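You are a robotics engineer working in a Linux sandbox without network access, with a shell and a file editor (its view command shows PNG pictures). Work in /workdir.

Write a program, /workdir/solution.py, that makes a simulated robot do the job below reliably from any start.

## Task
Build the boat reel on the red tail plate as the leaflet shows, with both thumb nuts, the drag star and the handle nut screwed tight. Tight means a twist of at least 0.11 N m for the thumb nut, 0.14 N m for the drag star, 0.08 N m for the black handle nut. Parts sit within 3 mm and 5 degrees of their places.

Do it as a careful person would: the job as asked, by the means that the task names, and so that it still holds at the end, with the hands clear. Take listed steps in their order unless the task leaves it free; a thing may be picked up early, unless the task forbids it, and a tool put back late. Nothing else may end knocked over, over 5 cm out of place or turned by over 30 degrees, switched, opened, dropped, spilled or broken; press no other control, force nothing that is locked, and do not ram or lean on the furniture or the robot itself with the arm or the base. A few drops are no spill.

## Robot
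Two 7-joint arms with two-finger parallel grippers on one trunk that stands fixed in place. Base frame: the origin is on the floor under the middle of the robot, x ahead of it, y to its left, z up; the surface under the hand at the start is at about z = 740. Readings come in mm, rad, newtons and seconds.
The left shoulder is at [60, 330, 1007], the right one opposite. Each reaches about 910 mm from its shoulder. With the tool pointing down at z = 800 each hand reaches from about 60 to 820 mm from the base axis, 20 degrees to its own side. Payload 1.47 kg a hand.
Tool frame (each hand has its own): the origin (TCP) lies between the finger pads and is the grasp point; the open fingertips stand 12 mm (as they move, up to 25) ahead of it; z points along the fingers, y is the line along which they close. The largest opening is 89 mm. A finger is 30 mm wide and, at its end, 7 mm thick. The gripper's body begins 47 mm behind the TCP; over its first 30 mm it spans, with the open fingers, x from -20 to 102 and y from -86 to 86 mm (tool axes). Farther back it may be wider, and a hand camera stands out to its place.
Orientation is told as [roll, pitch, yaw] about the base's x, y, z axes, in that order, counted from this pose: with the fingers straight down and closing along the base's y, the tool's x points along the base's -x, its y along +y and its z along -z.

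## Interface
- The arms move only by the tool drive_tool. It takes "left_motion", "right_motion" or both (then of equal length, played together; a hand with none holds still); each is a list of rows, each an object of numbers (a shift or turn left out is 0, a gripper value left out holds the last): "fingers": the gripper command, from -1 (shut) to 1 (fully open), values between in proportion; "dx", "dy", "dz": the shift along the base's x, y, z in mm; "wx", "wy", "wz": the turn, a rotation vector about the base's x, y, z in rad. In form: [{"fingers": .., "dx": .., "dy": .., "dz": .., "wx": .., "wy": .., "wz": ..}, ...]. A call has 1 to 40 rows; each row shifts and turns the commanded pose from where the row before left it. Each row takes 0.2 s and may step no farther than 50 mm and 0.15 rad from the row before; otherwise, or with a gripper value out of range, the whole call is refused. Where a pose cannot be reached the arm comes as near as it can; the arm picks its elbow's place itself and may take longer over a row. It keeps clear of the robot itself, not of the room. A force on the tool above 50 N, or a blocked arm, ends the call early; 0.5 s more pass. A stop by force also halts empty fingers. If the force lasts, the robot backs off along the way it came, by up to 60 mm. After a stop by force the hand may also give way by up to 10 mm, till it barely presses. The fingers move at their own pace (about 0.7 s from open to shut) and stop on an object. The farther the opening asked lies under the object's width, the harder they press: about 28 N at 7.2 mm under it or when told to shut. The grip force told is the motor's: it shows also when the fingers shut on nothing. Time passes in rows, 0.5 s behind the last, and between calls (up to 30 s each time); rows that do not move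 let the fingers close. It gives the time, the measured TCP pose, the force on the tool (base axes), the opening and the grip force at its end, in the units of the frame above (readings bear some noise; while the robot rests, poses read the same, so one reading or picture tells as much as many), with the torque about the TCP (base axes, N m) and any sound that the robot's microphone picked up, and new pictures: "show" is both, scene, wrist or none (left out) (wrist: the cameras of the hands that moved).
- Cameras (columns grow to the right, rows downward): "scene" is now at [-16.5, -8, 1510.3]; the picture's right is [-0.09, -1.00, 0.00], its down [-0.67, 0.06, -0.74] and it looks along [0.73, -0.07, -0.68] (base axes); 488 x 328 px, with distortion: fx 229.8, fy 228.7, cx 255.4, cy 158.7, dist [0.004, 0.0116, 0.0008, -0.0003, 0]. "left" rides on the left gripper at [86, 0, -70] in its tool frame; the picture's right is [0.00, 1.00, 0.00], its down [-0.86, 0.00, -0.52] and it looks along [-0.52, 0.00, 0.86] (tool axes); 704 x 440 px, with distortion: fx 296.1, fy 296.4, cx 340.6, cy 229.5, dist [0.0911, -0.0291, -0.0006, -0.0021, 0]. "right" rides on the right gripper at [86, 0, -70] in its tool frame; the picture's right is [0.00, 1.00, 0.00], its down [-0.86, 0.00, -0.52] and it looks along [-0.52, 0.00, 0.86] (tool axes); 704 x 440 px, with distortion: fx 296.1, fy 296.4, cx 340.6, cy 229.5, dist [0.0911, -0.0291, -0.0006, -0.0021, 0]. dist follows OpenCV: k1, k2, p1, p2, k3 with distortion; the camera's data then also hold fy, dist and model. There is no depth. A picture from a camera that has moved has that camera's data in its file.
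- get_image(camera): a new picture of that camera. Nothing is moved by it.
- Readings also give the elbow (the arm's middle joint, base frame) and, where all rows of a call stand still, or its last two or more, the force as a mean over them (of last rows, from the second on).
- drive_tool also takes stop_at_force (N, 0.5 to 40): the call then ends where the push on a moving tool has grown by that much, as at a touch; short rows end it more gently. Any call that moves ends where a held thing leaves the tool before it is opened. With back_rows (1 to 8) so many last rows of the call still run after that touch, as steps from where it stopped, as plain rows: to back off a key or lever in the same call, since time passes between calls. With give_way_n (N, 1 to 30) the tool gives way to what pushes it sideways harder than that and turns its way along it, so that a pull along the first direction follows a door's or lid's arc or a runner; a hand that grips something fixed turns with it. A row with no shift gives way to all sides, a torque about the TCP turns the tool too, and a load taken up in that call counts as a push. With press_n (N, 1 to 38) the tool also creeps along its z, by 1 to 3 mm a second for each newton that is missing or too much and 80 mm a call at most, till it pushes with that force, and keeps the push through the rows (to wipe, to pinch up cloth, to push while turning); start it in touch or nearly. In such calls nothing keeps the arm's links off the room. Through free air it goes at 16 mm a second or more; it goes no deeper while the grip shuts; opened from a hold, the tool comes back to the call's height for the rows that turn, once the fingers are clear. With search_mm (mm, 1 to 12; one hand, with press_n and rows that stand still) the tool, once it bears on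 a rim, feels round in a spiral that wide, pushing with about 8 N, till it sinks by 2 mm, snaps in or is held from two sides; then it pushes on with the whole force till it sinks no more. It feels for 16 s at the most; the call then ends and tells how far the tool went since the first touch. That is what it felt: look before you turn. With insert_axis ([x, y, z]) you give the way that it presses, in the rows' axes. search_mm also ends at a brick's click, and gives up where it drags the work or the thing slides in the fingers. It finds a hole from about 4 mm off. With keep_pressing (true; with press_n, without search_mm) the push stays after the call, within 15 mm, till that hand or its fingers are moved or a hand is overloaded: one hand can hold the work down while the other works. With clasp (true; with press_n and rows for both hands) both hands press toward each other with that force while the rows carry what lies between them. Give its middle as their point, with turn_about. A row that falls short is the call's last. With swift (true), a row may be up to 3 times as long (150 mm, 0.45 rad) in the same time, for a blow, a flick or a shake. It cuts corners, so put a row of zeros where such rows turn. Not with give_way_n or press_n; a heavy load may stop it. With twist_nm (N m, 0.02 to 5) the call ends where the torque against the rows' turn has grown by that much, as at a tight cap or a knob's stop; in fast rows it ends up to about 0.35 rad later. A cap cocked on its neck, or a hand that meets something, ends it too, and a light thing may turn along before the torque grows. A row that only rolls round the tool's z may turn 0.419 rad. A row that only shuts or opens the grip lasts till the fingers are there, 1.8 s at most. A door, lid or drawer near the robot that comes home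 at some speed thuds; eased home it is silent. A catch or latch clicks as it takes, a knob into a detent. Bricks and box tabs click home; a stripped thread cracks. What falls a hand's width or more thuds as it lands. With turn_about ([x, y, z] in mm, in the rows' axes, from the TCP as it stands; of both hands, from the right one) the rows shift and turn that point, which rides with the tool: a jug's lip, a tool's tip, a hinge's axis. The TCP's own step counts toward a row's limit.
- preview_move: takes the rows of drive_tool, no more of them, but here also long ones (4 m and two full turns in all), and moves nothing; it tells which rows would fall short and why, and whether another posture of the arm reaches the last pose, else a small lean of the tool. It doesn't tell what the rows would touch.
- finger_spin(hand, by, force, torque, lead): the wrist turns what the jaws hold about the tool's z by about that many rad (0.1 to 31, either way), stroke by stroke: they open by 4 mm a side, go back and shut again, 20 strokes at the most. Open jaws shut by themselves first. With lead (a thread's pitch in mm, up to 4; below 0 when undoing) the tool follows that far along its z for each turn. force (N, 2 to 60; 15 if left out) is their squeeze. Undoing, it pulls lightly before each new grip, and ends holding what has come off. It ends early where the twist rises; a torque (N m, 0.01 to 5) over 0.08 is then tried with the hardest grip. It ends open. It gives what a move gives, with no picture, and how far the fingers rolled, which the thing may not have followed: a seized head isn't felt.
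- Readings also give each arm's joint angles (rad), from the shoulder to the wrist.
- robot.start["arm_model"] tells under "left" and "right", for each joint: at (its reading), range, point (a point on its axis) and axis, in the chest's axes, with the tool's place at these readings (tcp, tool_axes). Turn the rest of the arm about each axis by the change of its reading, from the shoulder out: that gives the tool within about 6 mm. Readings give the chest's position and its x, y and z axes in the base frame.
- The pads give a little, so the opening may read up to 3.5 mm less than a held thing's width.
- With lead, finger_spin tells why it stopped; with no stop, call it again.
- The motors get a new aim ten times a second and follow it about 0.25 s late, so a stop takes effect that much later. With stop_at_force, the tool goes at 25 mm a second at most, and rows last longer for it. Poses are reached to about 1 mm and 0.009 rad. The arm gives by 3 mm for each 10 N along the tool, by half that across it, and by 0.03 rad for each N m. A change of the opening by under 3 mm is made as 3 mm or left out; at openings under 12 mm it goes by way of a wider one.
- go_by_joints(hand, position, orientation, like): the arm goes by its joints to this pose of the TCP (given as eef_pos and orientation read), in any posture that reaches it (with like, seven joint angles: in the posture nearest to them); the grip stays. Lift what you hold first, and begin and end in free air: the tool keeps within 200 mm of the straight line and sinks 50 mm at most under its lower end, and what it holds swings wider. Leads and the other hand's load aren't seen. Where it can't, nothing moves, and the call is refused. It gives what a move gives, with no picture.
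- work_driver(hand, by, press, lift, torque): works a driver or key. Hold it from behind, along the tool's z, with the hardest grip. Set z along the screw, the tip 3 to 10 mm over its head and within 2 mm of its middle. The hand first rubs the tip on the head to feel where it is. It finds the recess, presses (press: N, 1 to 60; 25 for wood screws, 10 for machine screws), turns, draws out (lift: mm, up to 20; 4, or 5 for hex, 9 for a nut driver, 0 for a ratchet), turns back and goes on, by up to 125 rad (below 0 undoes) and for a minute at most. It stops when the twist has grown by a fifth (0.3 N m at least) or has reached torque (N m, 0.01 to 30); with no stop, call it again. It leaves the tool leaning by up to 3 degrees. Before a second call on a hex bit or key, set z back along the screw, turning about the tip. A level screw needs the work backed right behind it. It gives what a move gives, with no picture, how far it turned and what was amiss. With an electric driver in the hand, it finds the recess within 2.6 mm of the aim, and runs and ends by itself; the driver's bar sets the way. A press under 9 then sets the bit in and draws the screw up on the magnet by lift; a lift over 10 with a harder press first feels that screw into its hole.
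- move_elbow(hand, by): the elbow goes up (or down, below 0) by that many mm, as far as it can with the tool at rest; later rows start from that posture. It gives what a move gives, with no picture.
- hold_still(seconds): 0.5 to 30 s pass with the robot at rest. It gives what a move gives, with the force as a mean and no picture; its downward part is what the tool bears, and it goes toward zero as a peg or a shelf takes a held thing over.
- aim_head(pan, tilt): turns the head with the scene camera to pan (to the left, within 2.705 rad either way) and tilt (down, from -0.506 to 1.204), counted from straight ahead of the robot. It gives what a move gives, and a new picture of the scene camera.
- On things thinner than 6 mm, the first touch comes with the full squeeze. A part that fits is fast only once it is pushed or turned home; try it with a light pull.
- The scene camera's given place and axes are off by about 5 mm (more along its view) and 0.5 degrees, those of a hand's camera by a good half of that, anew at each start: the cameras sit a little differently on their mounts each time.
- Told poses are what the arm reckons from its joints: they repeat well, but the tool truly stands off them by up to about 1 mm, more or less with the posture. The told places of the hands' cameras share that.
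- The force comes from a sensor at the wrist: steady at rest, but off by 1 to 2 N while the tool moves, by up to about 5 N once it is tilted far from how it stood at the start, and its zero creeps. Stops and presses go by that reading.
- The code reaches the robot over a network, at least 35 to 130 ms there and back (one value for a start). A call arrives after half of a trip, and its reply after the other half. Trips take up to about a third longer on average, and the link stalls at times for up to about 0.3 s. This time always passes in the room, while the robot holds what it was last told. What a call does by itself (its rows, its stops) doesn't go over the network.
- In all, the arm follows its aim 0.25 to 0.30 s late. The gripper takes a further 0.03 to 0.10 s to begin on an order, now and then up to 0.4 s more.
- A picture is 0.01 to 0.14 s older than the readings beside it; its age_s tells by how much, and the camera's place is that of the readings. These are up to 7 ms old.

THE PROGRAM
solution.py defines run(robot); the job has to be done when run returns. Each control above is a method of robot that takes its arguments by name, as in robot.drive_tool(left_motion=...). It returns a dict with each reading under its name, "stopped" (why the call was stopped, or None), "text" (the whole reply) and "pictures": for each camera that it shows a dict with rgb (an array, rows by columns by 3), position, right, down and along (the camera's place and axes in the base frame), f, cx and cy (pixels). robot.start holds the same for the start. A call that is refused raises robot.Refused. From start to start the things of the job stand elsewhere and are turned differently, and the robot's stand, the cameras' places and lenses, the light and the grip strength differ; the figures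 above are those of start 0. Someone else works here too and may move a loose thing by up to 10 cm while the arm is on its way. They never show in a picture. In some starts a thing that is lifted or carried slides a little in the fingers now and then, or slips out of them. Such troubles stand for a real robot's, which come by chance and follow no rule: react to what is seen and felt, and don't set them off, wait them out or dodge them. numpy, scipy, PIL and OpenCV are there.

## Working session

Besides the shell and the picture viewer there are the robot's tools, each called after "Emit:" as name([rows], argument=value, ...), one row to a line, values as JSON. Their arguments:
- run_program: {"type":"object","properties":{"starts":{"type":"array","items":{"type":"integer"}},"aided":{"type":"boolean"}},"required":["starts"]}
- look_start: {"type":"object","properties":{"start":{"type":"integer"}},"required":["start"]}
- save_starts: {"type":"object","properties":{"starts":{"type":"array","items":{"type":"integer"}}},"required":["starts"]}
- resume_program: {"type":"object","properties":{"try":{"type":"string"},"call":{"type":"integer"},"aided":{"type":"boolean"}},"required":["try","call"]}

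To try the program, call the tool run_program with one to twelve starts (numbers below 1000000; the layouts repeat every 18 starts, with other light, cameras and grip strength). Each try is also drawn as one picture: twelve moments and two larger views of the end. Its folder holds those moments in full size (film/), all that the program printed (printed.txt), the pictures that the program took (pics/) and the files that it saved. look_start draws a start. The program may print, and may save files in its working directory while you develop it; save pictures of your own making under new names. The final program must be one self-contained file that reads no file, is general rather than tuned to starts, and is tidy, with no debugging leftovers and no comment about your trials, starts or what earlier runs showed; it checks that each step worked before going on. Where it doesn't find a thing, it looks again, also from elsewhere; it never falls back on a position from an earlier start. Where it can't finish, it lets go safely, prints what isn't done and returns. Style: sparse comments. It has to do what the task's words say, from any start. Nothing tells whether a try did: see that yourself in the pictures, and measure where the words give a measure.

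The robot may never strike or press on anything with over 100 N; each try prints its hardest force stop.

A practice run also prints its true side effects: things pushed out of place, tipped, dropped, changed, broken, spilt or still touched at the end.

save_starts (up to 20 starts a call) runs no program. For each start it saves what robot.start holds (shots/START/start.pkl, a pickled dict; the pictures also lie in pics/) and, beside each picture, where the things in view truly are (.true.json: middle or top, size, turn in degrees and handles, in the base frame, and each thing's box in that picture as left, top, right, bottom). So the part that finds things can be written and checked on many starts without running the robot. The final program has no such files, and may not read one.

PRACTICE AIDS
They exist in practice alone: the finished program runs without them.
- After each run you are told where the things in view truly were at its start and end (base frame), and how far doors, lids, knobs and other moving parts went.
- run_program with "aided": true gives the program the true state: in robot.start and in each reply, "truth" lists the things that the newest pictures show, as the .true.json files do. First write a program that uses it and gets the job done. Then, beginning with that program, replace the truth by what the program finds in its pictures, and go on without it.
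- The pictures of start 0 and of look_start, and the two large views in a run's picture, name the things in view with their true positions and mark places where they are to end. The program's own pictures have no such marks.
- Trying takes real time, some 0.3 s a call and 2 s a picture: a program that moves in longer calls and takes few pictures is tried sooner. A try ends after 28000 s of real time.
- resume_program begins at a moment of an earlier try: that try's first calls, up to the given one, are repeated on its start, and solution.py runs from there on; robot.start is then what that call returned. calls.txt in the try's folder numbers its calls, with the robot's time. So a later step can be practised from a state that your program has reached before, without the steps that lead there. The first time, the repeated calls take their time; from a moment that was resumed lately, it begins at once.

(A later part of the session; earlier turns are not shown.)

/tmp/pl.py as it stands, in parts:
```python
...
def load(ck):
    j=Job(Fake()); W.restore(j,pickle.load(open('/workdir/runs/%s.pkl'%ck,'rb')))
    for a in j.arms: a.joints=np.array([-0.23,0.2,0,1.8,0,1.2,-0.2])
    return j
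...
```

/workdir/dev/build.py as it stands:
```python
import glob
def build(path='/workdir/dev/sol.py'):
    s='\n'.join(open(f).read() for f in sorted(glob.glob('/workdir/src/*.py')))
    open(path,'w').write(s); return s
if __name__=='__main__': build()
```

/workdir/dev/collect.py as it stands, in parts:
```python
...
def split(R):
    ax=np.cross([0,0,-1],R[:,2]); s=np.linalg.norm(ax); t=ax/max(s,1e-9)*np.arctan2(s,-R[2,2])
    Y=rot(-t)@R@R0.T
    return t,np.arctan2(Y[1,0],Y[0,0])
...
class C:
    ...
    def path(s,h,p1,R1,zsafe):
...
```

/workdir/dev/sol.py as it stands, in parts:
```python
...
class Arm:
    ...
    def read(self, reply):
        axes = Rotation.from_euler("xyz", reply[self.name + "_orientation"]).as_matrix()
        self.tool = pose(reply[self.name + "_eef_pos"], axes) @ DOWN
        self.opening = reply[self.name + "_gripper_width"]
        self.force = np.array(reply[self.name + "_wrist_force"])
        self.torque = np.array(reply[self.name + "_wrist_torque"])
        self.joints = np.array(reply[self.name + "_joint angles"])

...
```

```bash
cd /workdir; cat src/a_geometry.py src/e_arms.py; awk 'length>125' dev/sol.py | wc -l
```

```text
"""Builds the boat reel on its tail plate with two arms, guided by the hand cameras and by touch."""
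import copy
import itertools
from collections import namedtuple
from functools import cached_property, partial

import cv2
import numpy as np
from numpy import pi
from numpy.linalg import inv, norm
from scipy.spatial import KDTree
from scipy.spatial.transform import Rotation

TABLE = 740.0
BOARD = 12.0
UP = np.array([0.0, 0.0, 1.0])


# ---------------------------------------------------------------- poses

def pose(place=(0, 0, 0), axes=np.eye(3)):
    T = np.eye(4)
    T[:3, :3], T[:3, 3] = axes, place
    return T


def shift(x=0.0, y=0.0, z=0.0):
    return pose((x, y, z))


def turn(x=0.0, y=0.0, z=0.0):
    return pose(axes=cv2.Rodrigues(np.array([x, y, z], float))[0])


def apply(T, points):
    return np.asarray(points) @ T[:3, :3].T + T[:3, 3]


def turn_of(T):
    return Rotation.from_matrix(T[:3, :3]).as_rotvec()


def twist_of(T):
    return np.r_[T[:3, 3], turn_of(T)]


def from_twist(twist):
    return shift(*twist[:3]) @ turn(*twist[3:])


def about(point, T):
    return shift(*point) @ T @ shift(*-np.asarray(point))


def yaw_of(T):
    return np.arctan2(T[1, 0], T[0, 0])


def tilt_of(T):
    return np.arccos(np.clip(T[2, 2], -1, 1))


def wrap(angle):
    return (angle + pi) % (2 * pi) - pi


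def ramp(x, zero, one):
    return np.clip((x - zero) / (one - zero), 0, 1)


def unit(v):
    return v / np.maximum(norm(v, axis=-1, keepdims=True), 1e-9)


# ---------------------------------------------------------------- shapes

STEEL, BRASS, BLACK, RED, CREAM, SLATE, PINE, HOLE = COLOURS = range(8)
DIRECTIONS = np.array([[np.sqrt(1 - z * z) * np.cos(2.4 * i), np.sqrt(1 - z * z) * np.sin(2.4 * i), z]
                       for i, z in enumerate(np.linspace(-0.99, 0.99, 120))])


class Prism:
    """A convex outline (anticlockwise) drawn out from z0 to z1."""

    def __init__(self, outline, z0, z1, colour, T=np.eye(4)):
        a = np.array(outline, float)
        b = np.roll(a, -1, 0)
        n = len(a)
        along = np.c_[unit(b - a), np.zeros(n)]
        out = np.cross(along, UP)
        heights = np.linspace(z0, z1, int((z1 - z0) / 2) + 3)[1:-1]
        edges, skin = [], []
        for i in range(n):
            length = norm(b[i] - a[i])
            count = max(1, round(length / 2))
            for u in (np.arange(count) + 0.5) / count:
                x, y = a[i] + u * (b[i] - a[i])
                edges += [[(x, y, z0), along[i], out[i], -UP], [(x, y, z1), along[i], out[i], UP]]
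                skin += [[x, y, z, *out[i], length / count * (z1 - z0) / len(heights)] for z in heights]
            edges += [[(*a[i], z), UP, out[i - 1], out[i]] for z in heights]
        step = np.clip(np.ptp(a, axis=0).min() / 6, 1, 3)
        grid = np.mgrid[a[:, 0].min() + step / 2:a[:, 0].max():step, a[:, 1].min() + step / 2:a[:, 1].max():step]
        grid = grid.reshape(2, -1).T
        limits = (out[:, :2] * a).sum(1)
        for x, y in grid[(grid @ out[:, :2].T < limits).all(1)]:
            skin += [[x, y, z0, 0, 0, -1, step ** 2], [x, y, z1, 0, 0, 1, step ** 2]]
        R = T[:3, :3]
        skin = np.array(skin)
        self.colour = colour
        self.corners = apply(T, np.r_[np.c_[a, np.full(n, z0)], np.c_[a, np.full(n, z1)]])
        self.normals = np.r_[out, [UP, -UP]] @ R.T
        self.limits = np.r_[limits, z1, -z0] + self.normals @ T[:3, 3]
        self.edges = np.array(edges) @ R.T
        self.edges[:, 0] += T[:3, 3]
        self.skin = np.c_[apply(T, skin[:, :3]), skin[:, 3:6] @ R.T, skin[:, 6]]

    def holds(self, points):
        return (points @ self.normals.T < self.limits).all(1)


def rod(x, y, diameter, z0, z1, colour):
    n = 2 * int(7 + diameter / 4)
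    angles = np.arange(n) * 2 * pi / n
    radius = diameter / (1 + np.cos(pi / n))
    return Prism(np.c_[x + radius * np.cos(angles), y + radius * np.sin(angles)], z0, z1, colour)


def bore(x, y, diameter, z0, z1):
    return rod(x, y, diameter, z0 - 0.05, z1 + 0.05, HOLE)


def block(x0, x1, y0, y1, z0, z1, colour):
    return Prism([(x0, y0), (x1, y0), (x1, y1), (x0, y1)], z0, z1, colour)


class Shape:
    """A union of prisms, with samples of its edges (point, direction, two face normals) and of its skin."""

    def __init__(self, *prisms):
        self.prisms = prisms
        self.normals = np.concatenate([p.normals for p in prisms]).astype(np.float32)
        self.limits = np.concatenate([p.limits for p in prisms]).astype(np.float32)
        self.firsts = np.cumsum([0] + [len(p.limits) for p in prisms[:-1]])
        self.colours = np.array([p.colour for p in prisms])
        self.corners = np.concatenate([p.corners for p in prisms if p.colour != HOLE])
        self.centre = (self.corners.min(0) + self.corners.max(0)) / 2
        self.radius = norm(self.corners - self.centre, axis=1).max()
        edges, skin, owners = [], [], []
        for i, p in enumerate(prisms):
            e, s = p.edges, p.skin
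            across = 0.2 * (e[:, 2] - e[:, 3])
            for q in prisms:
                if q is not p:
                    buried = q.holds(e[:, 0] + 0.02 * (e[:, 2] + e[:, 3]))
                    if q.colour == p.colour:
                        buried |= q.holds(e[:, 0] + across) | q.holds(e[:, 0] - across)
                    e, across = e[~buried], across[~buried]
                    s = s[~q.holds(s[:, :3] + (0.02 if prisms.index(q) > i else -0.02) * s[:, 3:6])]
            edges.append(e)
            owners.append(np.full(len(e), i))
            skin.append(np.c_[s, np.full(len(s), p.colour)])
        mix = np.random.default_rng(0).permutation
        order = mix(sum(map(len, edges)))
        self.edges, self.owners = np.concatenate(edges)[order], np.concatenate(owners)[order]
        self.skin = mix(np.concatenate(skin))
        self.mouths = []
        for p in prisms:
            low, high = p.corners.min(0), p.corners.max(0)
            for z, side in [(low[2], -1), (high[2], 1)] * (p.colour == HOLE):
                middle = np.r_[(low + high)[:2] / 2, z]
                if not any(q.holds(middle[None])[0] for q in prisms if q is not p):
                    self.mouths.append((middle, (high - low)[0] / 2, side))

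    @cached_property
    def cloud(self):
        """Points all over the shape, to keep clear of."""
        points = np.r_[self.edges[:, 0], self.skin[:, :3]]
        cells = np.round(points / (10 if self.radius > 200 else 2))
        return points[np.unique(cells, axis=0, return_index=True)[1]]

    @cached_property
    def patches(self):
        """An even spread of skin samples, and the area that each shows toward each of DIRECTIONS."""
        skin = self.skin[(self.skin[:, 7] != HOLE) | (abs(self.skin[:, 5]) > 0.5)]
        keys = np.c_[skin[:, :3], 0.3 * self.radius * skin[:, 3:6], 99 * (skin[:, 7] == HOLE)]
        gap, owner, chosen = np.full(len(skin), np.inf), np.zeros(len(skin), int), []
        for k in range(220):
            distance = norm(keys - keys[gap.argmax()], axis=1)
            owner[distance < gap], gap = k, np.minimum(gap, distance)
        for k in np.unique(owner):
            group = np.flatnonzero(owner == k)
            chosen.append(group[norm(keys[group] - keys[group].mean(0), axis=1).argmin()])
        area = np.bincount(owner, skin[:, 6] * np.where(skin[:, 7] == HOLE, 3, 1))[owner[chosen]]
        seen = [self.cast(np.eye(4), eye, skin[chosen, :3] - eye)[0] > 0.999 for eye in 1000 * DIRECTIONS]
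        return skin[chosen].astype(np.float32), (np.array(seen) * area).astype(np.float32)

    def cast(self, T, eye, rays):
        """Where each ray (as a share of its length) first meets the shape, and the colour there."""
        depth, colour = np.full(len(rays), np.inf), np.full(len(rays), -1)
        eye, rays = apply(inv(T), eye), rays @ T[:3, :3]
        near = norm(np.cross(unit(rays), self.centre - eye), axis=1) < self.radius
        if near.any():
            rate = self.normals @ rays[near].T.astype(np.float32) + np.float32(1e-9)
            t = (self.limits - self.normals @ eye.astype(np.float32))[:, None] / rate
            enter = np.maximum.reduceat(np.where(rate < 0, t, -np.inf), self.firsts)
            leave = np.minimum.reduceat(np.where(rate > 0, t, np.inf), self.firsts)
            enter[(enter > leave) | (enter < 0)] = np.inf
            depth[near], colour[near] = enter.min(0), self.colours[enter.argmin(0)]
        return depth, np.where(np.isinf(depth), -1, colour)

# ---------------------------------------------------------------- the arms

DOWN = turn(y=pi)
EYE = np.array([86.0, 0.0, -70.0])


def tool_pose(place, lean, yaw):
    return shift(*place) @ turn(*lean) @ turn(z=yaw) @ DOWN


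def lean_and_yaw(T):
    axis = np.cross(-UP, T[:3, 2])
    lean = unit(axis) * np.arctan2(norm(axis), -T[2, 2])
    return lean, yaw_of(turn(*-lean) @ T @ DOWN)


def line(A, B, step, swing=0.1, winding=None):
    """Poses from just after A to B."""
    (lean_a, yaw_a), (lean_b, yaw_b) = lean_and_yaw(A), lean_and_yaw(B)
    yaw = wrap(yaw_b - yaw_a) if winding is None else winding
    count = int(max(norm(B[:3, 3] - A[:3, 3]) / step, (norm(lean_b - lean_a) + abs(yaw)) / swing)) + 1
    return [tool_pose(A[:3, 3] + u * (B - A)[:3, 3], lean_a + u * (lean_b - lean_a), yaw_a + u * yaw)
            for u in np.arange(1, count + 1) / count]


class Hand:
    """The room that a hand takes up between two openings, as boxes in its frame, mirrored in y."""

    def __init__(self, narrow, wide):
        a, b, tip = narrow / 2, wide / 2, tip_of(narrow)
        boxes = np.array([(-15, 15, a, b + 7, tip - 40, tip),
                          (-11, 11, a + 7, b + 13.5, tip - 42, tip - 6),
                          (-19, 19, a + 2, b + 26, tip - 58, tip - 39),
                          (-19, 19, min(a + 2, 10), min(b + 45, 86), -80, tip - 53),
                          (-21, 21, 0, 45, -77, -47),
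                          (-35, 35, 0, 52, -150, -77),
                          (-58, 0, 0, 19, -150, -76),
                          (0, 112, 0, 22, -130, -50),
                          (-55, 55, 0, 55, -300, -150)])
        spans = boxes.reshape(-1, 3, 2).transpose(1, 0, 2).astype(np.float32)
        self.middles, self.halves = spans.mean(2, keepdims=True), np.diff(spans) / 2
        self.corners = np.array([(x, s * y, z) for box in boxes for s in (-1, 1)
                                 for x, y, z in itertools.product(*box.reshape(3, 2))])

    def gap(self, points):
        """The least gap, up to 15 mm, to points given as rows of x, y and z."""
        x, y, z = points.astype(np.float32)
        y = abs(y)
        near = (y < 100) & (z < 40) & (abs(x - 27) < 100)
        outside = np.maximum(abs(np.array([x[near], y[near], z[near]])[:, None] - self.middles) - self.halves, 0)
        return np.sqrt(np.square(outside).sum(0).min(initial=225))


class Arm:
    def __init__(self, name, reply):
        self.name, self.side = name, 1 if name == "left" else -1
        self.shoulder = np.array([60, 330 * self.side, 1007])
        self.home = tool_pose((540, 460 * self.side, 980), np.zeros(3), pi)
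        self.camera = Camera(reply["pictures"][name])
        self.read(reply)
        self.aim, self.held, self.grip = self.tool, None, None

    def read(self, reply):
        axes = Rotation.from_euler("xyz", reply[self.name + "_orientation"]).as_matrix()
        self.tool = pose(reply[self.name + "_eef_pos"], axes) @ DOWN
        self.opening = reply[self.name + "_gripper_width"]
        self.force = np.array(reply[self.name + "_wrist_force"])
        self.torque = np.array(reply[self.name + "_wrist_torque"])
        self.joints = np.array(reply[self.name + "_joint angles"])

    def twist(self, axis):
        """The torque on the tool about the upright line through this point."""
        return self.torque[2] + np.cross(self.tool[:3, 3] - axis, self.force)[2] / 1000

    def trim(self):
        """Corrects the aim by where the free hand stands."""
        error = twist_of(inv(self.aim) @ self.tool)
        self.aim = self.aim @ from_twist(error * (1 if norm(error[:3]) > 2 or norm(error[3:]) > 0.015 else 0.35))

    def wrist(self, T):
        """For poses of the tool: the wrist's middle, the forearm's direction and that from the wrist to the tool."""
        along = T[..., :3, 2]
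        flange = T[..., :3, 3] - 247 * along
        forearm = unit(flange - self.shoulder)
        for _ in range(2):
            offset = unit(forearm - along * (forearm * along).sum(-1, keepdims=True))
            middle = flange - 76 * offset
            span = norm(middle - self.shoulder, axis=-1, keepdims=True)
            straight = (middle - self.shoulder) / span
            cosine = np.clip((span ** 2 + 352 ** 2 - 297 ** 2) / (2 * 352 * span), -1, 1)
            forearm = straight * cosine - unit(UP - straight * straight[..., 2:]) * np.sqrt(1 - cosine ** 2)
        return middle, forearm, offset

    def posture(self, T):
        """For poses of the tool: how far the wrist is from the shoulder, its roll and its bend."""
        middle, forearm, offset = self.wrist(T)
        roll = np.arctan2((forearm * T[..., :3, 1]).sum(-1), (forearm * T[..., :3, 0]).sum(-1))
        outward = (offset * unit((middle - self.shoulder) * [1, 1, 0])).sum(-1)
        bend = np.arccos(np.clip((forearm * T[..., :3, 2]).sum(-1), -1, 1)) * (outward > 0.2)
        return norm(middle - self.shoulder, axis=-1), roll, bend

    def strain(self, T):
        """A cost for poses of the tool, endless where they are out of reach."""
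        span, roll, bend = self.posture(T)
        cost = ramp(span, 590, 640) ** 2 + ramp(span, 330, 220) + (roll / 2.2) ** 4 + 2 * ramp(bend, 0.8, 0.45)
        return np.where((span < 641) & (span > 220) & (abs(roll) < 2.3) & (bend > 0.45), cost, np.inf)

    def winding(self, goal):
        """The turn about the vertical that leads to the goal without passing the wrist's stop."""
        yaw = lean_and_yaw(goal)[1] - lean_and_yaw(self.aim)[1]
        roll = self.posture(goal)[1] - self.side * self.joints[6]
        return roll + wrap(yaw - roll)


class Rig:
    """The robot, with both arms' readings and aims kept up to date."""

    def __init__(self, robot):
        self.robot = robot
        self.arms = [Arm(name, robot.start) for name in ("left", "right")]
        self.stopped, self.views = None, []

    def take(self, reply):
        self.stopped = reply["stopped"]
        for arm in self.arms:
            arm.read(reply)
        self.views = [View(arm.camera, reply["pictures"][arm.name], arm.tool, arm.opening)
                      for arm in self.arms if arm.name in reply["pictures"]]

    def drive(self, paths, opening=None, look=False, **options):
        """Plays the arms' paths together. Returns whether they ran to their end."""
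        length = max(map(len, paths.values()))
        for first in range(0, length, 40):
            last = min(first + 40, length)
            for arm, path in paths.items():
                rows = []
                for i in range(first, last):
                    T = path[min(i, len(path) - 1)]
                    step = np.r_[T[:3, 3] - arm.aim[:3, 3], turn_of(T @ inv(arm.aim))]
                    rows.append(dict(zip(("dx", "dy", "dz", "wx", "wy", "wz"), step.round(6).tolist())))
                    arm.aim = T
                if opening is not None:
                    rows[0]["fingers"] = float(np.clip(opening / 44.4 - 1, -1, 1))
                options[arm.name + "_motion"] = rows
            self.take(self.robot.drive_tool(show="wrist" if look and last == length else "none", **options))
            if self.stopped:
                for arm in paths:
                    arm.aim = arm.tool
                return False
        return True

    def fly(self, paths, opening=None, look=False):
        """Plays paths through free air."""
        if not self.drive({arm: path + path[-1:] for arm, path in paths.items()}, opening, look, swift=True):
            return False
        for arm in paths:
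            arm.trim()
        return True

    def slide(self, arm, goal, step, force=None, **options):
        """Goes straight to the goal, or till the tool meets this force."""
        if force:
            options["stop_at_force"] = force
        return self.drive({arm: line(arm.aim, goal, step)}, **options)

    def fingers(self, arm, opening):
        self.drive({arm: [arm.aim]}, opening)

    def unwind(self, arm):
        """Brings an arm home in its usual posture."""
        try:
            self.take(self.robot.go_by_joints(hand=arm.name, position=arm.home[:3, 3].tolist(), orientation=[0, 0, pi],
                                              like=[-0.23, 0.2, 0, 1.8, 0, 1.2, -0.2]))
            arm.aim = arm.tool
        except self.robot.Refused:
            self.fly({arm: line(arm.aim, arm.home, 50, 0.3, arm.winding(arm.home))})
0
```

```bash
cd /workdir; python3 dev/build.py; cp dev/sol.py solution.py; rm -rf dev/src_032; cp -r src dev/src_032; python3 -c "import ast;ast.parse(open('solution.py').read())"; grep -n "open(\|truth\|print(" solution.py
```

```text
1953:        print("The reel is built.", *[f"The {part.name} isn't tight." for part in job.loose])
1955:        print(f"Stopped: {reason}. Not fitted:", ", ".join(p.name for p in job.unbuilt()) or "none")
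1959:        print(f"The hands could not be taken clear: {reason}")
```

Emit:
run_program(starts=[144,145,146,147,148,149,150,151,152,153])

```text
start 144: the program ran to its end; ended at 1569 s after 770 calls; force stops 0; side effects: none; picture: runs/032_start144/film.png
truly, at the start (base frame, mm): yellow spool middle [559.0, 186.0, 761.0], turned 78.0 degrees; frame pillar middle [847.0, 340.0, 762.0], turned -48.0 degrees; frame pillar middle [782.0, 122.0, 762.0], turned -158.0 degrees; reel foot middle [648.0, 147.0, 752.0], turned -90.0 degrees; bridge plate middle [756.0, 370.0, 794.0], turned -90.0 degrees; steel pinion middle [640.0, 487.0, 746.0], turned -13.0 degrees; brass main gear middle [582.0, 319.0, 744.0], turned 66.0 degrees; black drag washer middle [642.0, -90.0, 760.0], turned -90.0 degrees; brass spacer middle [756.0, -202.0, 762.0], turned 32.0 degrees; red side cover middle [754.0, -117.0, 767.0], turned -90.0 degrees; crank handle middle [745.0, -295.0, 769.0], turned -90.0 degrees; thumb nut middle [721.0, -374.0, 745.0], turned -134.0 degrees; thumb nut middle [576.0, -126.0, 745.0], turned 38.0 degrees; drag star middle [546.0, -1.0, 744.0], turned 81.0 degrees; black handle nut middle [668.0, -327.0, 760.0], turned 148.0 degrees
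truly, at the end (base frame, mm): yellow spool middle [691.0, 50.0, 787.0], turned -153.0 degrees; frame pillar middle [730.0, 49.0, 788.0], turned -59.0 degrees; frame pillar middle [652.0, 51.0, 788.0], turned -146.0 degrees; reel foot middle [691.0, 88.0, 788.0], turned -91.0 degrees; bridge plate middle [691.0, 51.0, 844.0], turned -91.0 degrees; brass spacer middle [691.0, 27.0, 835.0], turned 101.0 degrees; red side cover middle [691.0, 51.0, 829.0], turned -91.0 degrees; crank handle middle [679.0, 27.0, 876.0], turned -91.0 degrees; thumb nut middle [730.0, 49.0, 839.0], turned 153.0 degrees; thumb nut middle [652.0, 51.0, 839.0], turned -12.0 degrees; drag star middle [690.0, 29.0, 851.0], turned 112.0 degrees; black handle nut middle [690.0, 27.0, 877.0], turned 172.0 degrees; frame board middle [710.0, 295.0, 758.0], turned -90.0 degrees; drive board middle [710.0, -194.0, 751.0], turned -90.0 degrees
The reel is built.

start 145: the program ran to its end; ended at 1489 s after 675 calls; force stops 0; side effects: none; picture: runs/032_start145/film.png
truly, at the start (base frame, mm): yellow spool middle [749.0, 265.0, 761.0], turned -173.0 degrees; frame pillar middle [701.0, 132.0, 774.0], turned 155.0 degrees; frame pillar middle [477.0, 183.0, 762.0], turned -26.0 degrees; reel foot middle [478.0, 257.0, 748.0], turned 177.0 degrees; bridge plate middle [656.0, 270.0, 794.0], turned -90.0 degrees; steel pinion middle [484.0, -5.0, 746.0], turned -20.0 degrees; brass main gear middle [554.0, 70.0, 756.0], turned 119.0 degrees; black drag washer middle [534.0, -194.0, 760.0], turned -88.0 degrees; brass spacer middle [653.0, -484.0, 750.0], turned -43.0 degrees; red side cover middle [647.0, -217.0, 767.0], turned -88.0 degrees; crank handle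 middle [643.0, -396.0, 769.0], turned -88.0 degrees; thumb nut middle [559.0, -262.0, 757.0], turned -78.0 degrees; thumb nut middle [338.0, -345.0, 745.0], turned -55.0 degrees; drag star middle [567.0, -324.0, 756.0], turned -38.0 degrees; black handle nut middle [496.0, -362.0, 748.0], turned -117.0 degrees; tail plate middle [590.0, -56.0, 797.0], turned -90.0 degrees
truly, at the end (base frame, mm): yellow spool middle [590.0, -51.0, 787.0], turned -88.0 degrees; reel foot middle [591.0, -13.0, 788.0], turned -91.0 degrees; bridge plate middle [590.0, -50.0, 844.0], turned -91.0 degrees; red side cover middle [590.0, -51.0, 829.0], turned -91.0 degrees; crank handle middle [578.0, -73.0, 876.0], turned -93.0 degrees; thumb nut middle [551.0, -50.0, 839.0], turned -4.0 degrees; thumb nut middle [629.0, -51.0, 839.0], turned 6.0 degrees; drag star middle [591.0, -73.0, 851.0], turned 34.0 degrees; black handle nut middle [589.0, -74.0, 877.0], turned -27.0 degrees; drive board middle [605.0, -298.0, 751.0], turned -88.0 degrees; frame board middle [610.0, 195.0, 758.0], turned -90.0 degrees
The reel is built.

start 146: the program ran to its end; ended at 1481 s after 672 calls; force stops 0; side effects: none; picture: runs/032_start146/film.png
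truly, at the start (base frame, mm): yellow spool middle [623.0, 200.0, 773.0], turned -75.0 degrees; frame pillar middle [777.0, 353.0, 762.0], turned 92.0 degrees; frame pillar middle [756.0, 114.0, 774.0], turned 165.0 degrees; reel foot middle [751.0, 205.0, 760.0], turned 1.0 degrees; bridge plate middle [706.0, 320.0, 794.0], turned -90.0 degrees; steel pinion middle [748.0, 81.0, 746.0], turned 60.0 degrees; brass main gear middle [446.0, 112.0, 744.0], turned 46.0 degrees; black drag washer middle [599.0, -124.0, 760.0], turned -90.0 degrees; brass spacer middle [527.0, -356.0, 750.0], turned 30.0 degrees; red side cover middle [711.0, -150.0, 767.0], turned -90.0 degrees; crank handle middle [703.0, -328.0, 769.0], turned -90.0 degrees; thumb nut middle [507.0, 100.0, 745.0], turned -83.0 degrees; thumb nut middle [512.0, -152.0, 745.0], turned 65.0 degrees; drag star middle [554.0, -274.0, 750.0], turned -164.0 degrees; black handle nut middle [603.0, -441.0, 748.0], turned -178.0 degrees; frame board middle [660.0, 245.0, 758.0], turned -90.0 degrees
truly, at the end (base frame, mm): yellow spool middle [640.0, -1.0, 787.0], turned -116.0 degrees; frame pillar middle [679.0, -1.0, 788.0], turned 79.0 degrees; reel foot middle [641.0, 37.0, 788.0], turned -90.0 degrees; bridge plate middle [641.0, 0.0, 844.0], turned -91.0 degrees; red side cover middle [640.0, -1.0, 829.0], turned -91.0 degrees; crank handle middle [630.0, -23.0, 876.0], turned -91.0 degrees; thumb nut middle [679.0, -1.0, 839.0], turned -96.0 degrees; thumb nut middle [601.0, 0.0, 839.0], turned 114.0 degrees; drag star middle [643.0, -23.0, 851.0], turned 11.0 degrees; black handle nut middle [641.0, -24.0, 877.0], turned -31.0 degrees; frame board middle [660.0, 245.0, 758.0], turned -90.0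 degrees; drive board middle [667.0, -229.0, 751.0], turned -90.0 degrees
The reel is built.

start 147: the program ran to its end; ended at 1480 s after 713 calls; force stops 0; side effects: none; picture: runs/032_start147/film.png
truly, at the start (base frame, mm): yellow spool middle [568.0, 58.0, 761.0], turned -17.0 degrees; frame pillar middle [862.0, 235.0, 762.0], turned 142.0 degrees; frame pillar middle [703.0, 134.0, 774.0], turned 135.0 degrees; reel foot middle [586.0, 234.0, 762.0], turned 149.0 degrees; bridge plate middle [756.0, 320.0, 794.0], turned -90.0 degrees; steel pinion middle [659.0, 373.0, 758.0], turned -129.0 degrees; brass main gear middle [719.0, 175.0, 756.0], turned -13.0 degrees; black drag washer middle [642.0, -140.0, 760.0], turned -90.0 degrees; brass spacer middle [729.0, -95.0, 755.0], turned -156.0 degrees; red side cover middle [637.0, -431.0, 755.0], turned 2.0 degrees; crank handle middle [745.0, -345.0, 769.0], turned -90.0 degrees; thumb nut middle [776.0, -142.0, 757.0], turned 142.0 degrees; thumb nut middle [577.0, -155.0, 745.0], turned 160.0 degrees; drag star middle [668.0, -242.0, 756.0], turned -129.0 degrees; black handle nut middle [806.0, -269.0, 760.0], turned -6.0 degrees; frame board middle [710.0, 245.0, 758.0], turned -90.0 degrees
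truly, at the end (base frame, mm): yellow spool middle [690.0, -1.0, 787.0], turned 33.0 degrees; reel foot middle [691.0, 37.0, 788.0], turned -90.0 degrees; black drag washer middle [691.0, -24.0, 824.0], turned -27.0 degrees; red side cover middle [690.0, -1.0, 829.0], turned -91.0 degrees; crank handle middle [679.0, -24.0, 876.0], turned -91.0 degrees; thumb nut middle [729.0, -1.0, 839.0], turned 106.0 degrees; drag star middle [692.0, -26.0, 851.0], turned -54.0 degrees; frame board middle [710.0, 245.0, 758.0], turned -90.0 degrees; drive board middle [710.0, -245.0, 751.0], turned -90.0 degrees
The reel is built.

start 148: the program ran to its end; ended at 1892 s after 799 calls; force stops 0; side effects: none; picture: runs/032_start148/film.png
truly, at the start (base frame, mm): yellow spool middle [583.0, 131.0, 773.0], turned -4.0 degrees; frame pillar middle [523.0, 121.0, 762.0], turned 58.0 degrees; frame pillar middle [764.0, 42.0, 762.0], turned 1.0 degrees; reel foot middle [553.0, 287.0, 759.0], turned -180.0 degrees; bridge plate middle [706.0, 320.0, 794.0], turned -90.0 degrees; steel pinion middle [800.0, 355.0, 746.0], turned -156.0 degrees; brass main gear middle [873.0, 315.0, 744.0], turned 102.0 degrees; black drag washer middle [592.0, -140.0, 760.0], turned -90.0 degrees; brass spacer middle [545.0, -275.0, 755.0], turned 151.0 degrees; red side cover middle [708.0, -193.0, 767.0], turned 21.0 degrees; crank handle middle [695.0, -345.0, 769.0], turned -90.0 degrees; thumb nut middle [741.0, -385.0, 749.0], turned -180.0 degrees; drag star middle [478.0, -94.0, 744.0], turned 166.0 degrees; black handle nut middle [522.0, -409.0, 748.0], turned 83.0 degrees; frame board middle [660.0, 245.0, 758.0], turned -90.0 degrees; tail plate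 middle [640.0, -6.0, 797.0], turned -90.0 degrees
truly, at the end (base frame, mm): yellow spool middle [641.0, 1.0, 787.0], turned 38.0 degrees; frame pillar middle [602.0, 2.0, 788.0], turned 23.0 degrees; reel foot middle [642.0, 38.0, 788.0], turned -92.0 degrees; bridge plate middle [641.0, 1.0, 844.0], turned -92.0 degrees; brass spacer middle [640.0, -23.0, 835.0], turned -79.0 degrees; red side cover middle [641.0, 1.0, 829.0], turned -91.0 degrees; crank handle middle [629.0, -22.0, 876.0], turned -92.0 degrees; thumb nut middle [679.0, -1.0, 839.0], turned 143.0 degrees; thumb nut middle [601.0, 1.0, 839.0], turned -150.0 degrees; drag star middle [638.0, -24.0, 851.0], turned -148.0 degrees; black handle nut middle [640.0, -22.0, 877.0], turned -153.0 degrees; frame board middle [660.0, 245.0, 758.0], turned -90.0 degrees; drive board middle [660.0, -245.0, 751.0], turned -90.0 degrees
The reel is built.

start 149: the program ran to its end; ended at 1679 s after 730 calls; force stops 0; side effects: none; picture: runs/032_start149/film.png
truly, at the start (base frame, mm): yellow spool middle [489.0, 335.0, 768.0], turned -134.0 degrees; frame pillar middle [488.0, 144.0, 762.0], turned -88.0 degrees; frame pillar middle [695.0, 87.0, 774.0], turned -76.0 degrees; reel foot middle [479.0, 203.0, 762.0], turned 41.0 degrees; bridge plate middle [656.0, 270.0, 794.0], turned -90.0 degrees; steel pinion middle [691.0, -23.0, 746.0], turned 121.0 degrees; brass main gear middle [744.0, 14.0, 744.0], turned -65.0 degrees; black drag washer middle [542.0, -190.0, 760.0], turned -90.0 degrees; brass spacer middle [599.0, -444.0, 755.0], turned 98.0 degrees; red side cover middle [629.0, -217.0, 767.0], turned 1.0 degrees; crank handle middle [645.0, -395.0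, 769.0], turned -90.0 degrees; thumb nut middle [430.0, -191.0, 745.0], turned 89.0 degrees; thumb nut middle [669.0, -469.0, 745.0], turned 21.0 degrees; drag star middle [704.0, -324.0, 756.0], turned 21.0 degrees; black handle nut middle [498.0, -376.0, 748.0], turned -54.0 degrees; drive board middle [610.0, -295.0, 751.0], turned -90.0 degrees
truly, at the end (base frame, mm): yellow spool middle [591.0, -51.0, 787.0], turned 57.0 degrees; frame pillar middle [552.0, -51.0, 788.0], turned -38.0 degrees; reel foot middle [591.0, -13.0, 788.0], turned -91.0 degrees; bridge plate middle [591.0, -50.0, 844.0], turned -91.0 degrees; red side cover middle [590.0, -51.0, 829.0], turned -91.0 degrees; crank handle middle [580.0, -73.0, 876.0], turned -91.0 degrees; thumb nut middle [629.0, -51.0, 839.0], turned 93.0 degrees; thumb nut middle [551.0, -50.0, 839.0], turned 159.0 degrees; drag star middle [589.0, -72.0, 851.0], turned 123.0 degrees; black handle nut middle [591.0, -74.0, 877.0], turned 64.0 degrees; drive board middle [610.0, -295.0, 751.0], turned -90.0 degrees; frame board middle [610.0, 195.0, 758.0], turned -90.0 degrees
The reel is built.

start 150: the program ran to its end; ended at 1429 s after 653 calls; force stops 0; side effects: none; picture: runs/032_start150/film.png
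truly, at the start (base frame, mm): yellow spool middle [556.0, 417.0, 761.0], turned 136.0 degrees; frame pillar middle [633.0, 154.0, 774.0], turned 12.0 degrees; frame pillar middle [535.0, 56.0, 762.0], turned 140.0 degrees; reel foot middle [522.0, 291.0, 762.0], turned -130.0 degrees; bridge plate middle [706.0, 320.0, 794.0], turned -90.0 degrees; steel pinion middle [793.0, 77.0, 746.0], turned 179.0 degrees; brass main gear middle [726.0, 199.0, 756.0], turned -23.0 degrees; black drag washer middle [592.0, -140.0, 760.0], turned -90.0 degrees; brass spacer middle [771.0, 16.0, 750.0], turned 33.0 degrees; red side cover middle [704.0, -167.0, 767.0], turned -90.0 degrees; crank handle middle [695.0, -345.0, 769.0], turned -90.0 degrees; thumb nut middle [519.0, -198.0, 745.0], turned 112.0 degrees; thumb nut middle [607.0, -425.0, 745.0], turned 141.0 degrees; drag star middle [605.0, -265.0, 756.0], turned 18.0 degrees; black handle nut middle [786.0, -90.0, 748.0], turned -95.0 degrees; tail plate middle [640.0, -6.0, 797.0], turned -90.0 degrees
truly, at the end (base frame, mm): yellow spool middle [640.0, -1.0, 787.0], turned 66.0 degrees; frame pillar middle [680.0, -1.0, 788.0], turned -7.0 degrees; frame pillar middle [602.0, 0.0, 788.0], turned -131.0 degrees; reel foot middle [641.0, 37.0, 788.0], turned -91.0 degrees; bridge plate middle [641.0, 0.0, 844.0], turned -91.0 degrees; brass spacer middle [640.0, -23.0, 836.0], turned 54.0 degrees; red side cover middle [641.0, 0.0, 829.0], turned -90.0 degrees; crank handle middle [629.0, -23.0, 876.0], turned -92.0 degrees; thumb nut middle [601.0, 0.0, 839.0], turned -161.0 degrees; thumb nut middle [679.0, -1.0, 839.0], turned 163.0 degrees; drag star middle [641.0, -21.0, 851.0], turned 72.0 degrees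; black handle nut middle [640.0, -23.0, 877.0], turned 2.0 degrees; frame board middle [660.0, 245.0, 758.0], turned -90.0 degrees; drive board middle [660.0, -244.0, 751.0], turned -90.0 degrees
The reel is built.

start 151: the program ran to its end; ended at 1586 s after 732 calls; force stops 0; side effects: none; picture: runs/032_start151/film.png
truly, at the start (base frame, mm): yellow spool middle [505.0, -153.0, 761.0], turned 161.0 degrees; frame pillar middle [692.0, 84.0, 774.0], turned 24.0 degrees; frame pillar middle [774.0, -97.0, 762.0], turned -144.0 degrees; reel foot middle [503.0, 236.0, 762.0], turned -118.0 degrees; bridge plate middle [687.0, 231.0, 794.0], turned -85.0 degrees; steel pinion middle [765.0, -146.0, 746.0], turned -125.0 degrees; brass main gear middle [803.0, 179.0, 744.0], turned 71.0 degrees; black drag washer middle [594.0, -231.0, 760.0], turned -89.0 degrees; brass spacer middle [517.0, -281.0, 750.0], turned 90.0 degrees; red side cover middle [712.0, -330.0, 767.0], turned -173.0 degrees; crank handle middle [702.0, -433.0, 769.0], turned -89.0 degrees; thumb nut middle [603.0, -527.0, 745.0], turned -114.0 degrees; thumb nut middle [683.0, -218.0, 757.0], turned 57.0 degrees; drag star middle [753.0, -525.0, 744.0], turned 13.0 degrees; black handle nut middle [549.0, -459.0, 749.0], turned -95.0 degrees; frame board middle [647.0, 153.0, 758.0], turned -85.0 degrees
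truly, at the end (base frame, mm): yellow spool middle [640.0, -101.0, 787.0], turned -125.0 degrees; reel foot middle [641.0, -63.0, 788.0], turned -91.0 degrees; red side cover middle [640.0, -100.0, 829.0], turned -92.0 degrees; crank handle middle [630.0, -123.0, 876.0], turned -91.0 degrees; drag star middle [640.0, -121.0, 851.0], turned 109.0 degrees; black handle nut middle [641.0, -123.0, 877.0], turned 114.0 degrees; drive board middle [665.0, -335.0, 751.0], turned -89.0 degrees; frame board middle [647.0, 153.0, 758.0], turned -85.0 degrees; tail plate middle [640.0, -106.0, 797.0], turned -91.0 degrees; reel jig middle [640.0, -100.0, 751.0], turned -90.0 degrees
The reel is built.

start 152: the program ran to its end; ended at 1529 s after 712 calls; force stops 0; side effects: none; picture: runs/032_start152/film.png
truly, at the start (base frame, mm): yellow spool middle [547.0, 512.0, 761.0], turned 87.0 degrees; frame pillar middle [685.0, 95.0, 762.0], turned -114.0 degrees; frame pillar middle [731.0, 183.0, 762.0], turned 127.0 degrees; reel foot middle [476.0, 449.0, 762.0], turned 165.0 degrees; bridge plate middle [656.0, 420.0, 794.0], turned -90.0 degrees; steel pinion middle [483.0, 544.0, 746.0], turned 20.0 degrees; brass main gear middle [707.0, 276.0, 756.0], turned 30.0 degrees; black drag washer middle [542.0, -40.0, 760.0], turned -90.0 degrees; brass spacer middle [554.0, -317.0, 750.0], turned -151.0 degrees; red side cover middle [752.0, -183.0, 761.0], turned -91.0 degrees; crank handle middle [645.0, -245.0, 769.0], turned -90.0 degrees; thumb nut middle [730.0, 95.0, 745.0], turned 54.0 degrees; thumb nut middle [468.0, -153.0, 745.0], turned 174.0 degrees; drag star middle [790.0, -299.0, 744.0], turned 74.0 degrees; black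 handle nut middle [460.0, 0.0, 748.0], turned 35.0 degrees; frame board middle [610.0, 345.0, 758.0], turned -90.0 degrees
truly, at the end (base frame, mm): yellow spool middle [591.0, 100.0, 787.0], turned 85.0 degrees; frame pillar middle [552.0, 101.0, 788.0], turned -74.0 degrees; frame pillar middle [629.0, 100.0, 788.0], turned -167.0 degrees; reel foot middle [591.0, 138.0, 788.0], turned -91.0 degrees; bridge plate middle [591.0, 101.0, 844.0], turned -91.0 degrees; brass spacer middle [591.0, 77.0, 836.0], turned -113.0 degrees; red side cover middle [591.0, 101.0, 829.0], turned -91.0 degrees; crank handle middle [580.0, 78.0, 876.0], turned -91.0 degrees; thumb nut middle [630.0, 100.0, 839.0], turned 74.0 degrees; thumb nut middle [552.0, 101.0, 839.0], turned -101.0 degrees; drag star middle [589.0, 79.0, 851.0], turned 128.0 degrees; black handle nut middle [591.0, 77.0, 877.0], turned -92.0 degrees; frame board middle [610.0, 345.0, 758.0], turned -90.0 degrees; drive board middle [610.0, -145.0, 751.0], turned -90.0 degrees; tail plate middle [590.0, 94.0, 797.0], turned -91.0 degrees; reel jig middle [590.0, 100.0, 751.0], turned -90.0 degrees
The reel is built.

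start 153: the program ran to its end; ended at 1682 s after 736 calls; force stops 0; side effects: none; picture: runs/032_start153/film.png
truly, at the start (base frame, mm): yellow spool middle [551.0, 94.0, 761.0], turned -42.0 degrees; frame pillar middle [706.0, 94.0, 774.0], turned -178.0 degrees; frame pillar middle [719.0, 38.0, 762.0], turned 88.0 degrees; reel foot middle [625.0, 262.0, 774.0], turned 45.0 degrees; bridge plate middle [756.0, 270.0, 794.0], turned -90.0 degrees; steel pinion middle [705.0, 427.0, 746.0], turned -46.0 degrees; brass main gear middle [813.0, -96.0, 744.0], turned -55.0 degrees; black drag washer middle [642.0, -190.0, 760.0], turned -90.0 degrees; brass spacer middle [549.0, -192.0, 750.0], turned 47.0 degrees; red side cover middle [754.0, -217.0, 767.0], turned -90.0 degrees; crank handle middle [745.0, -395.0, 769.0], turned -90.0 degrees; thumb nut middle [681.0, -488.0, 745.0], turned 115.0 degrees; thumb nut middle [724.0, -439.0, 749.0], turned -175.0 degrees; drag star middle [914.0, -300.0, 744.0], turned -82.0 degrees; black handle nut middle [578.0, -330.0, 748.0], turned -170.0 degrees; frame board middle [710.0, 195.0, 758.0], turned -90.0 degrees
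truly, at the end (base frame, mm): yellow spool middle [691.0, -50.0, 787.0], turned 60.0 degrees; frame pillar middle [652.0, -50.0, 788.0], turned -154.0 degrees; reel foot middle [692.0, -12.0, 788.0], turned -91.0 degrees; bridge plate middle [691.0, -50.0, 844.0], turned -91.0 degrees; red side cover middle [691.0, -50.0, 829.0], turned -91.0 degrees; crank handle middle [680.0, -73.0, 876.0], turned -91.0 degrees; drag star middle [690.0, -75.0, 851.0], turned -124.0 degrees; black handle nut middle [691.0, -73.0, 877.0], turned 31.0 degrees; drive board middle [710.0, -295.0, 751.0], turned -90.0 degrees; frame board middle [710.0, 195.0, 758.0], turned -90.0 degrees
The reel is built.
```

```bash
cd /workdir; cmp solution.py dev/sol.py && cmp solution.py runs/032_start144/solution.py && echo "solution.py is the one that ran"; ls runs/032_start147 runs/032_start147/film; cat runs/032_start147/printed.txt; head -5 runs/032_start147/calls.txt | cut -c1-400; sed -n '400,404p' runs/032_start147/calls.txt | cut -c1-700; cat dev/ev.sh; sed -n 1,60p dev/recon.py
```

```text
solution.py is the one that ran
runs/032_start147:
calls.txt
film
film.png
pics
printed.txt
solution.py

runs/032_start147/film:
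00_0s.png
01_39s.png
02_101s.png
03_165s.png
04_252s.png
05_355s.png
06_501s.png
07_693s.png
08_902s.png
09_1115s.png
10_1306s.png
11_1480s.png
The reel is built.
1 3.5 s go_by_joints
2 6.7 s go_by_joints
3 9.3 s drive_tool
4 11.1 s drive_tool
5 12.9 s drive_tool
400 888.7 s drive_tool
401 889.7 s drive_tool
402 891.9 s drive_tool
403 892.9 s drive_tool
404 895.5 s drive_tool
#!/bin/bash
# ev.sh RUN FROMCALL [width]: '#' events from the FIT line at this call on
grep '^#' /workdir/runs/$1/log.txt | grep -v "^#    \|stroke \|peck\|REEL\|GRIP\|TIGHTEN\|CAUGHT\|LIES" | awk -v c=$2 '/# FIT/{if($NF>=c)p=1} p' | cut -c1-${3:-150}
"""Rebuilds a Job checkpoint from the pictures of a tidy run: recon.py RUN BUILT CALL"""
import sys,glob,os,json,pickle; sys.path.insert(0,'/workdir/dev')
import wrap as W
from sol import *
class Note:
    def note(s,*a): print(*a)
W.R=Note()
class Fake: start=pickle.load(open('/workdir/shots/0/start.pkl','rb'))
MOUNT=None
def pics(run):
    fs=[f for f in glob.glob(f'/workdir/runs/{run}/pics/*.png') if 'scene' not in f]
    return sorted(fs,key=lambda f:(int(os.path.basename(f).split('_')[0]),f))
def view_of(j,f,opening):
    p=json.load(open(f[:-3]+'json')); p['rgb']=cv2.imread(f)[...,::-1].copy()
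    arm=j.arms['right' in os.path.basename(f)]
    s=Fake.start['pictures'][arm.name]; cam=lambda p:pose(p['position'],np.array([p['right'],p['down'],p['along']]).T)
    a=Arm(arm.name,Fake.start) if not hasattr(arm,'t0') else None
    if a: arm.t0=a.tool
    return View(arm.camera,p,cam(p)@inv(cam(s))@arm.t0,opening)
def recon(run):
    j=Job(Fake()); fs=pics(run)[2:]; it=iter(fs)
    j.unwind=lambda a:None; j.clear_hands=lambda:None
    j.sweep=lambda rows,aside=0:[view_of(j,next(it),13) for _ in range(6*len(rows))]
    j.view=lambda point,d,views,*a,**k:views.append(view_of(j,next(it),89))
    j.survey()
    for k in('unwind','clear_hands','sweep','view'): del j.__dict__[k]
    return j
if __name__=='__main__':
    run,n,call=sys.argv[1],int(sys.argv[2]),int(sys.argv[3])
    j=recon(run)
    for p in j.parts[:n]: p.pose=j.tail@p.seat; j.built.append(p)
    for a in j.arms: a.aim=a.home
    pickle.dump(W.state(j),open(f'/workdir/runs/{run}/ck{call}.pkl','wb'))
```

View /workdir/runs/032_start147/film.png

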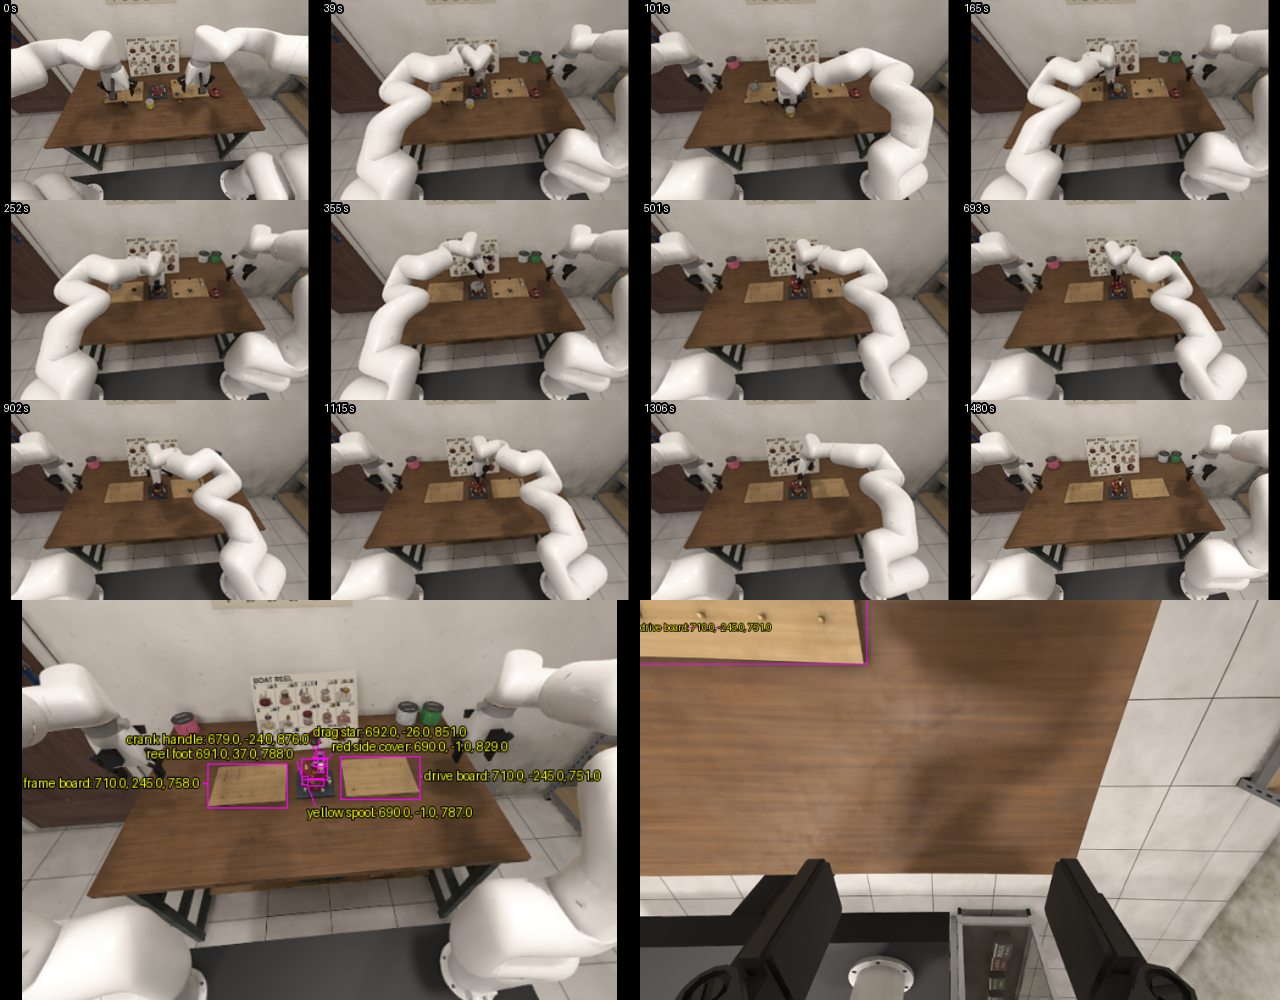

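```bash
cd /workdir; mkdir -p v; cat > /tmp/ends.py <<'EOF'
import glob,os,json,cv2,numpy as np
C={144:(691,50),145:(590,-51),146:(640,-1),147:(690,-1),148:(641,1),149:(591,-51),150:(640,-1),151:(640,-100),152:(591,100),153:(691,-50)}
def crop(f,P,size=330):
    p=json.load(open(f[:-3]+'json')); im=cv2.imread(f)
    R=np.array([p['right'],p['down'],p['along']]); q=R@(np.array(P)-p['position'])
    u,v=p['cx']+p['f']*q[0]/q[2],p['cy']+p['f']*q[1]/q[2]; r=p['f']*85/q[2]
    M=np.array([[size/2/r,0,size/2-u*size/2/r],[0,size/2/r,size/2-v*size/2/r]])
    return cv2.warpAffine(im,M,(size,size),flags=cv2.INTER_CUBIC)
tiles=[]
for n,c in C.items():
    fs=sorted([f for f in glob.glob(f'runs/032_start{n}/pics/*.png') if 'scene' not in f],key=lambda f:int(os.path.basename(f).split('_')[0]))
    print(n,len(fs),[os.path.basename(f) for f in fs[-2:]])
    for f in fs[-2:]:
        t=crop(f,(*c,840)); cv2.putText(t,str(n),(5,22),0,0.7,(0,255,255),2); tiles.append(t)
cv2.imwrite('v/ends032.png',np.vstack([np.hstack(tiles[i:i+4]) for i in range(0,20,4)]))
EOF
python3 /tmp/ends.py; cat dev/crop.py | head -30
```

```text
144 117 ['824_left.png', '825_left.png']
145 135 ['730_right.png', '731_right.png']
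146 128 ['728_left.png', '729_left.png']
147 116 ['769_right.png', '770_right.png']
148 225 ['859_left.png', '861_right.png']
149 144 ['783_left.png', '785_right.png']
150 115 ['708_left.png', '709_left.png']
151 129 ['789_right.png', '790_right.png']
152 130 ['769_left.png', '770_left.png']
153 140 ['794_right.png', '795_right.png']
"""crop.py OUT size RUN:call:x,y,z ... : zoomed crops of the logged pictures at these calls round a point"""
import sys,pickle; sys.path.insert(0,'/workdir/dev')
from sol import *
from rec import stream
def pictures(run,calls):
    out={}
    with open(f'/workdir/runs/{run}/log.pkl','rb') as f:
        while True:
            try: t,r=pickle.load(f)
            except Exception: break
            if r['call'][0] in calls and r['pictures']: out[r['call'][0]]=r
    return out
def views_of(run,calls,job=None):
    vs=[]
    for n,r in pictures(run,calls).items():
        for h,p in r['pictures'].items():
            if h=='scene': continue
            p['rgb']=cv2.imdecode(p['rgb'],1)
            a=Arm(h,r); cam=next(x for x in job.arms if x.name==h).camera if job else a.camera
            vs.append(View(cam,p,a.tool,a.opening))
    return vs
if __name__=='__main__':
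    rows=[]; S=float(sys.argv[2])
    for spec in sys.argv[3:]:
        run,c,pt=spec.split(':'); a,b=map(int,c.split('-')); P=np.array(eval(pt),float); row=[]
        for v in views_of(run,range(a,b+1))[:5]:
            u=v.project(P); r=S*v.focal[0]/norm(v.eye-P); k=250/(2*r)
            row.append(cv2.warpAffine(v.rgb,np.array([[k,0,125-k*u[0]],[0,k,125-k*u[1]]]),(250,250),flags=cv2.INTER_CUBIC))
        rows.append(np.hstack(row+[np.zeros((250,250,3),np.uint8)]*(5-len(row))))
    cv2.imwrite(f'/workdir/v/{sys.argv[1]}.png',np.vstack(rows)[...,::-1])
```

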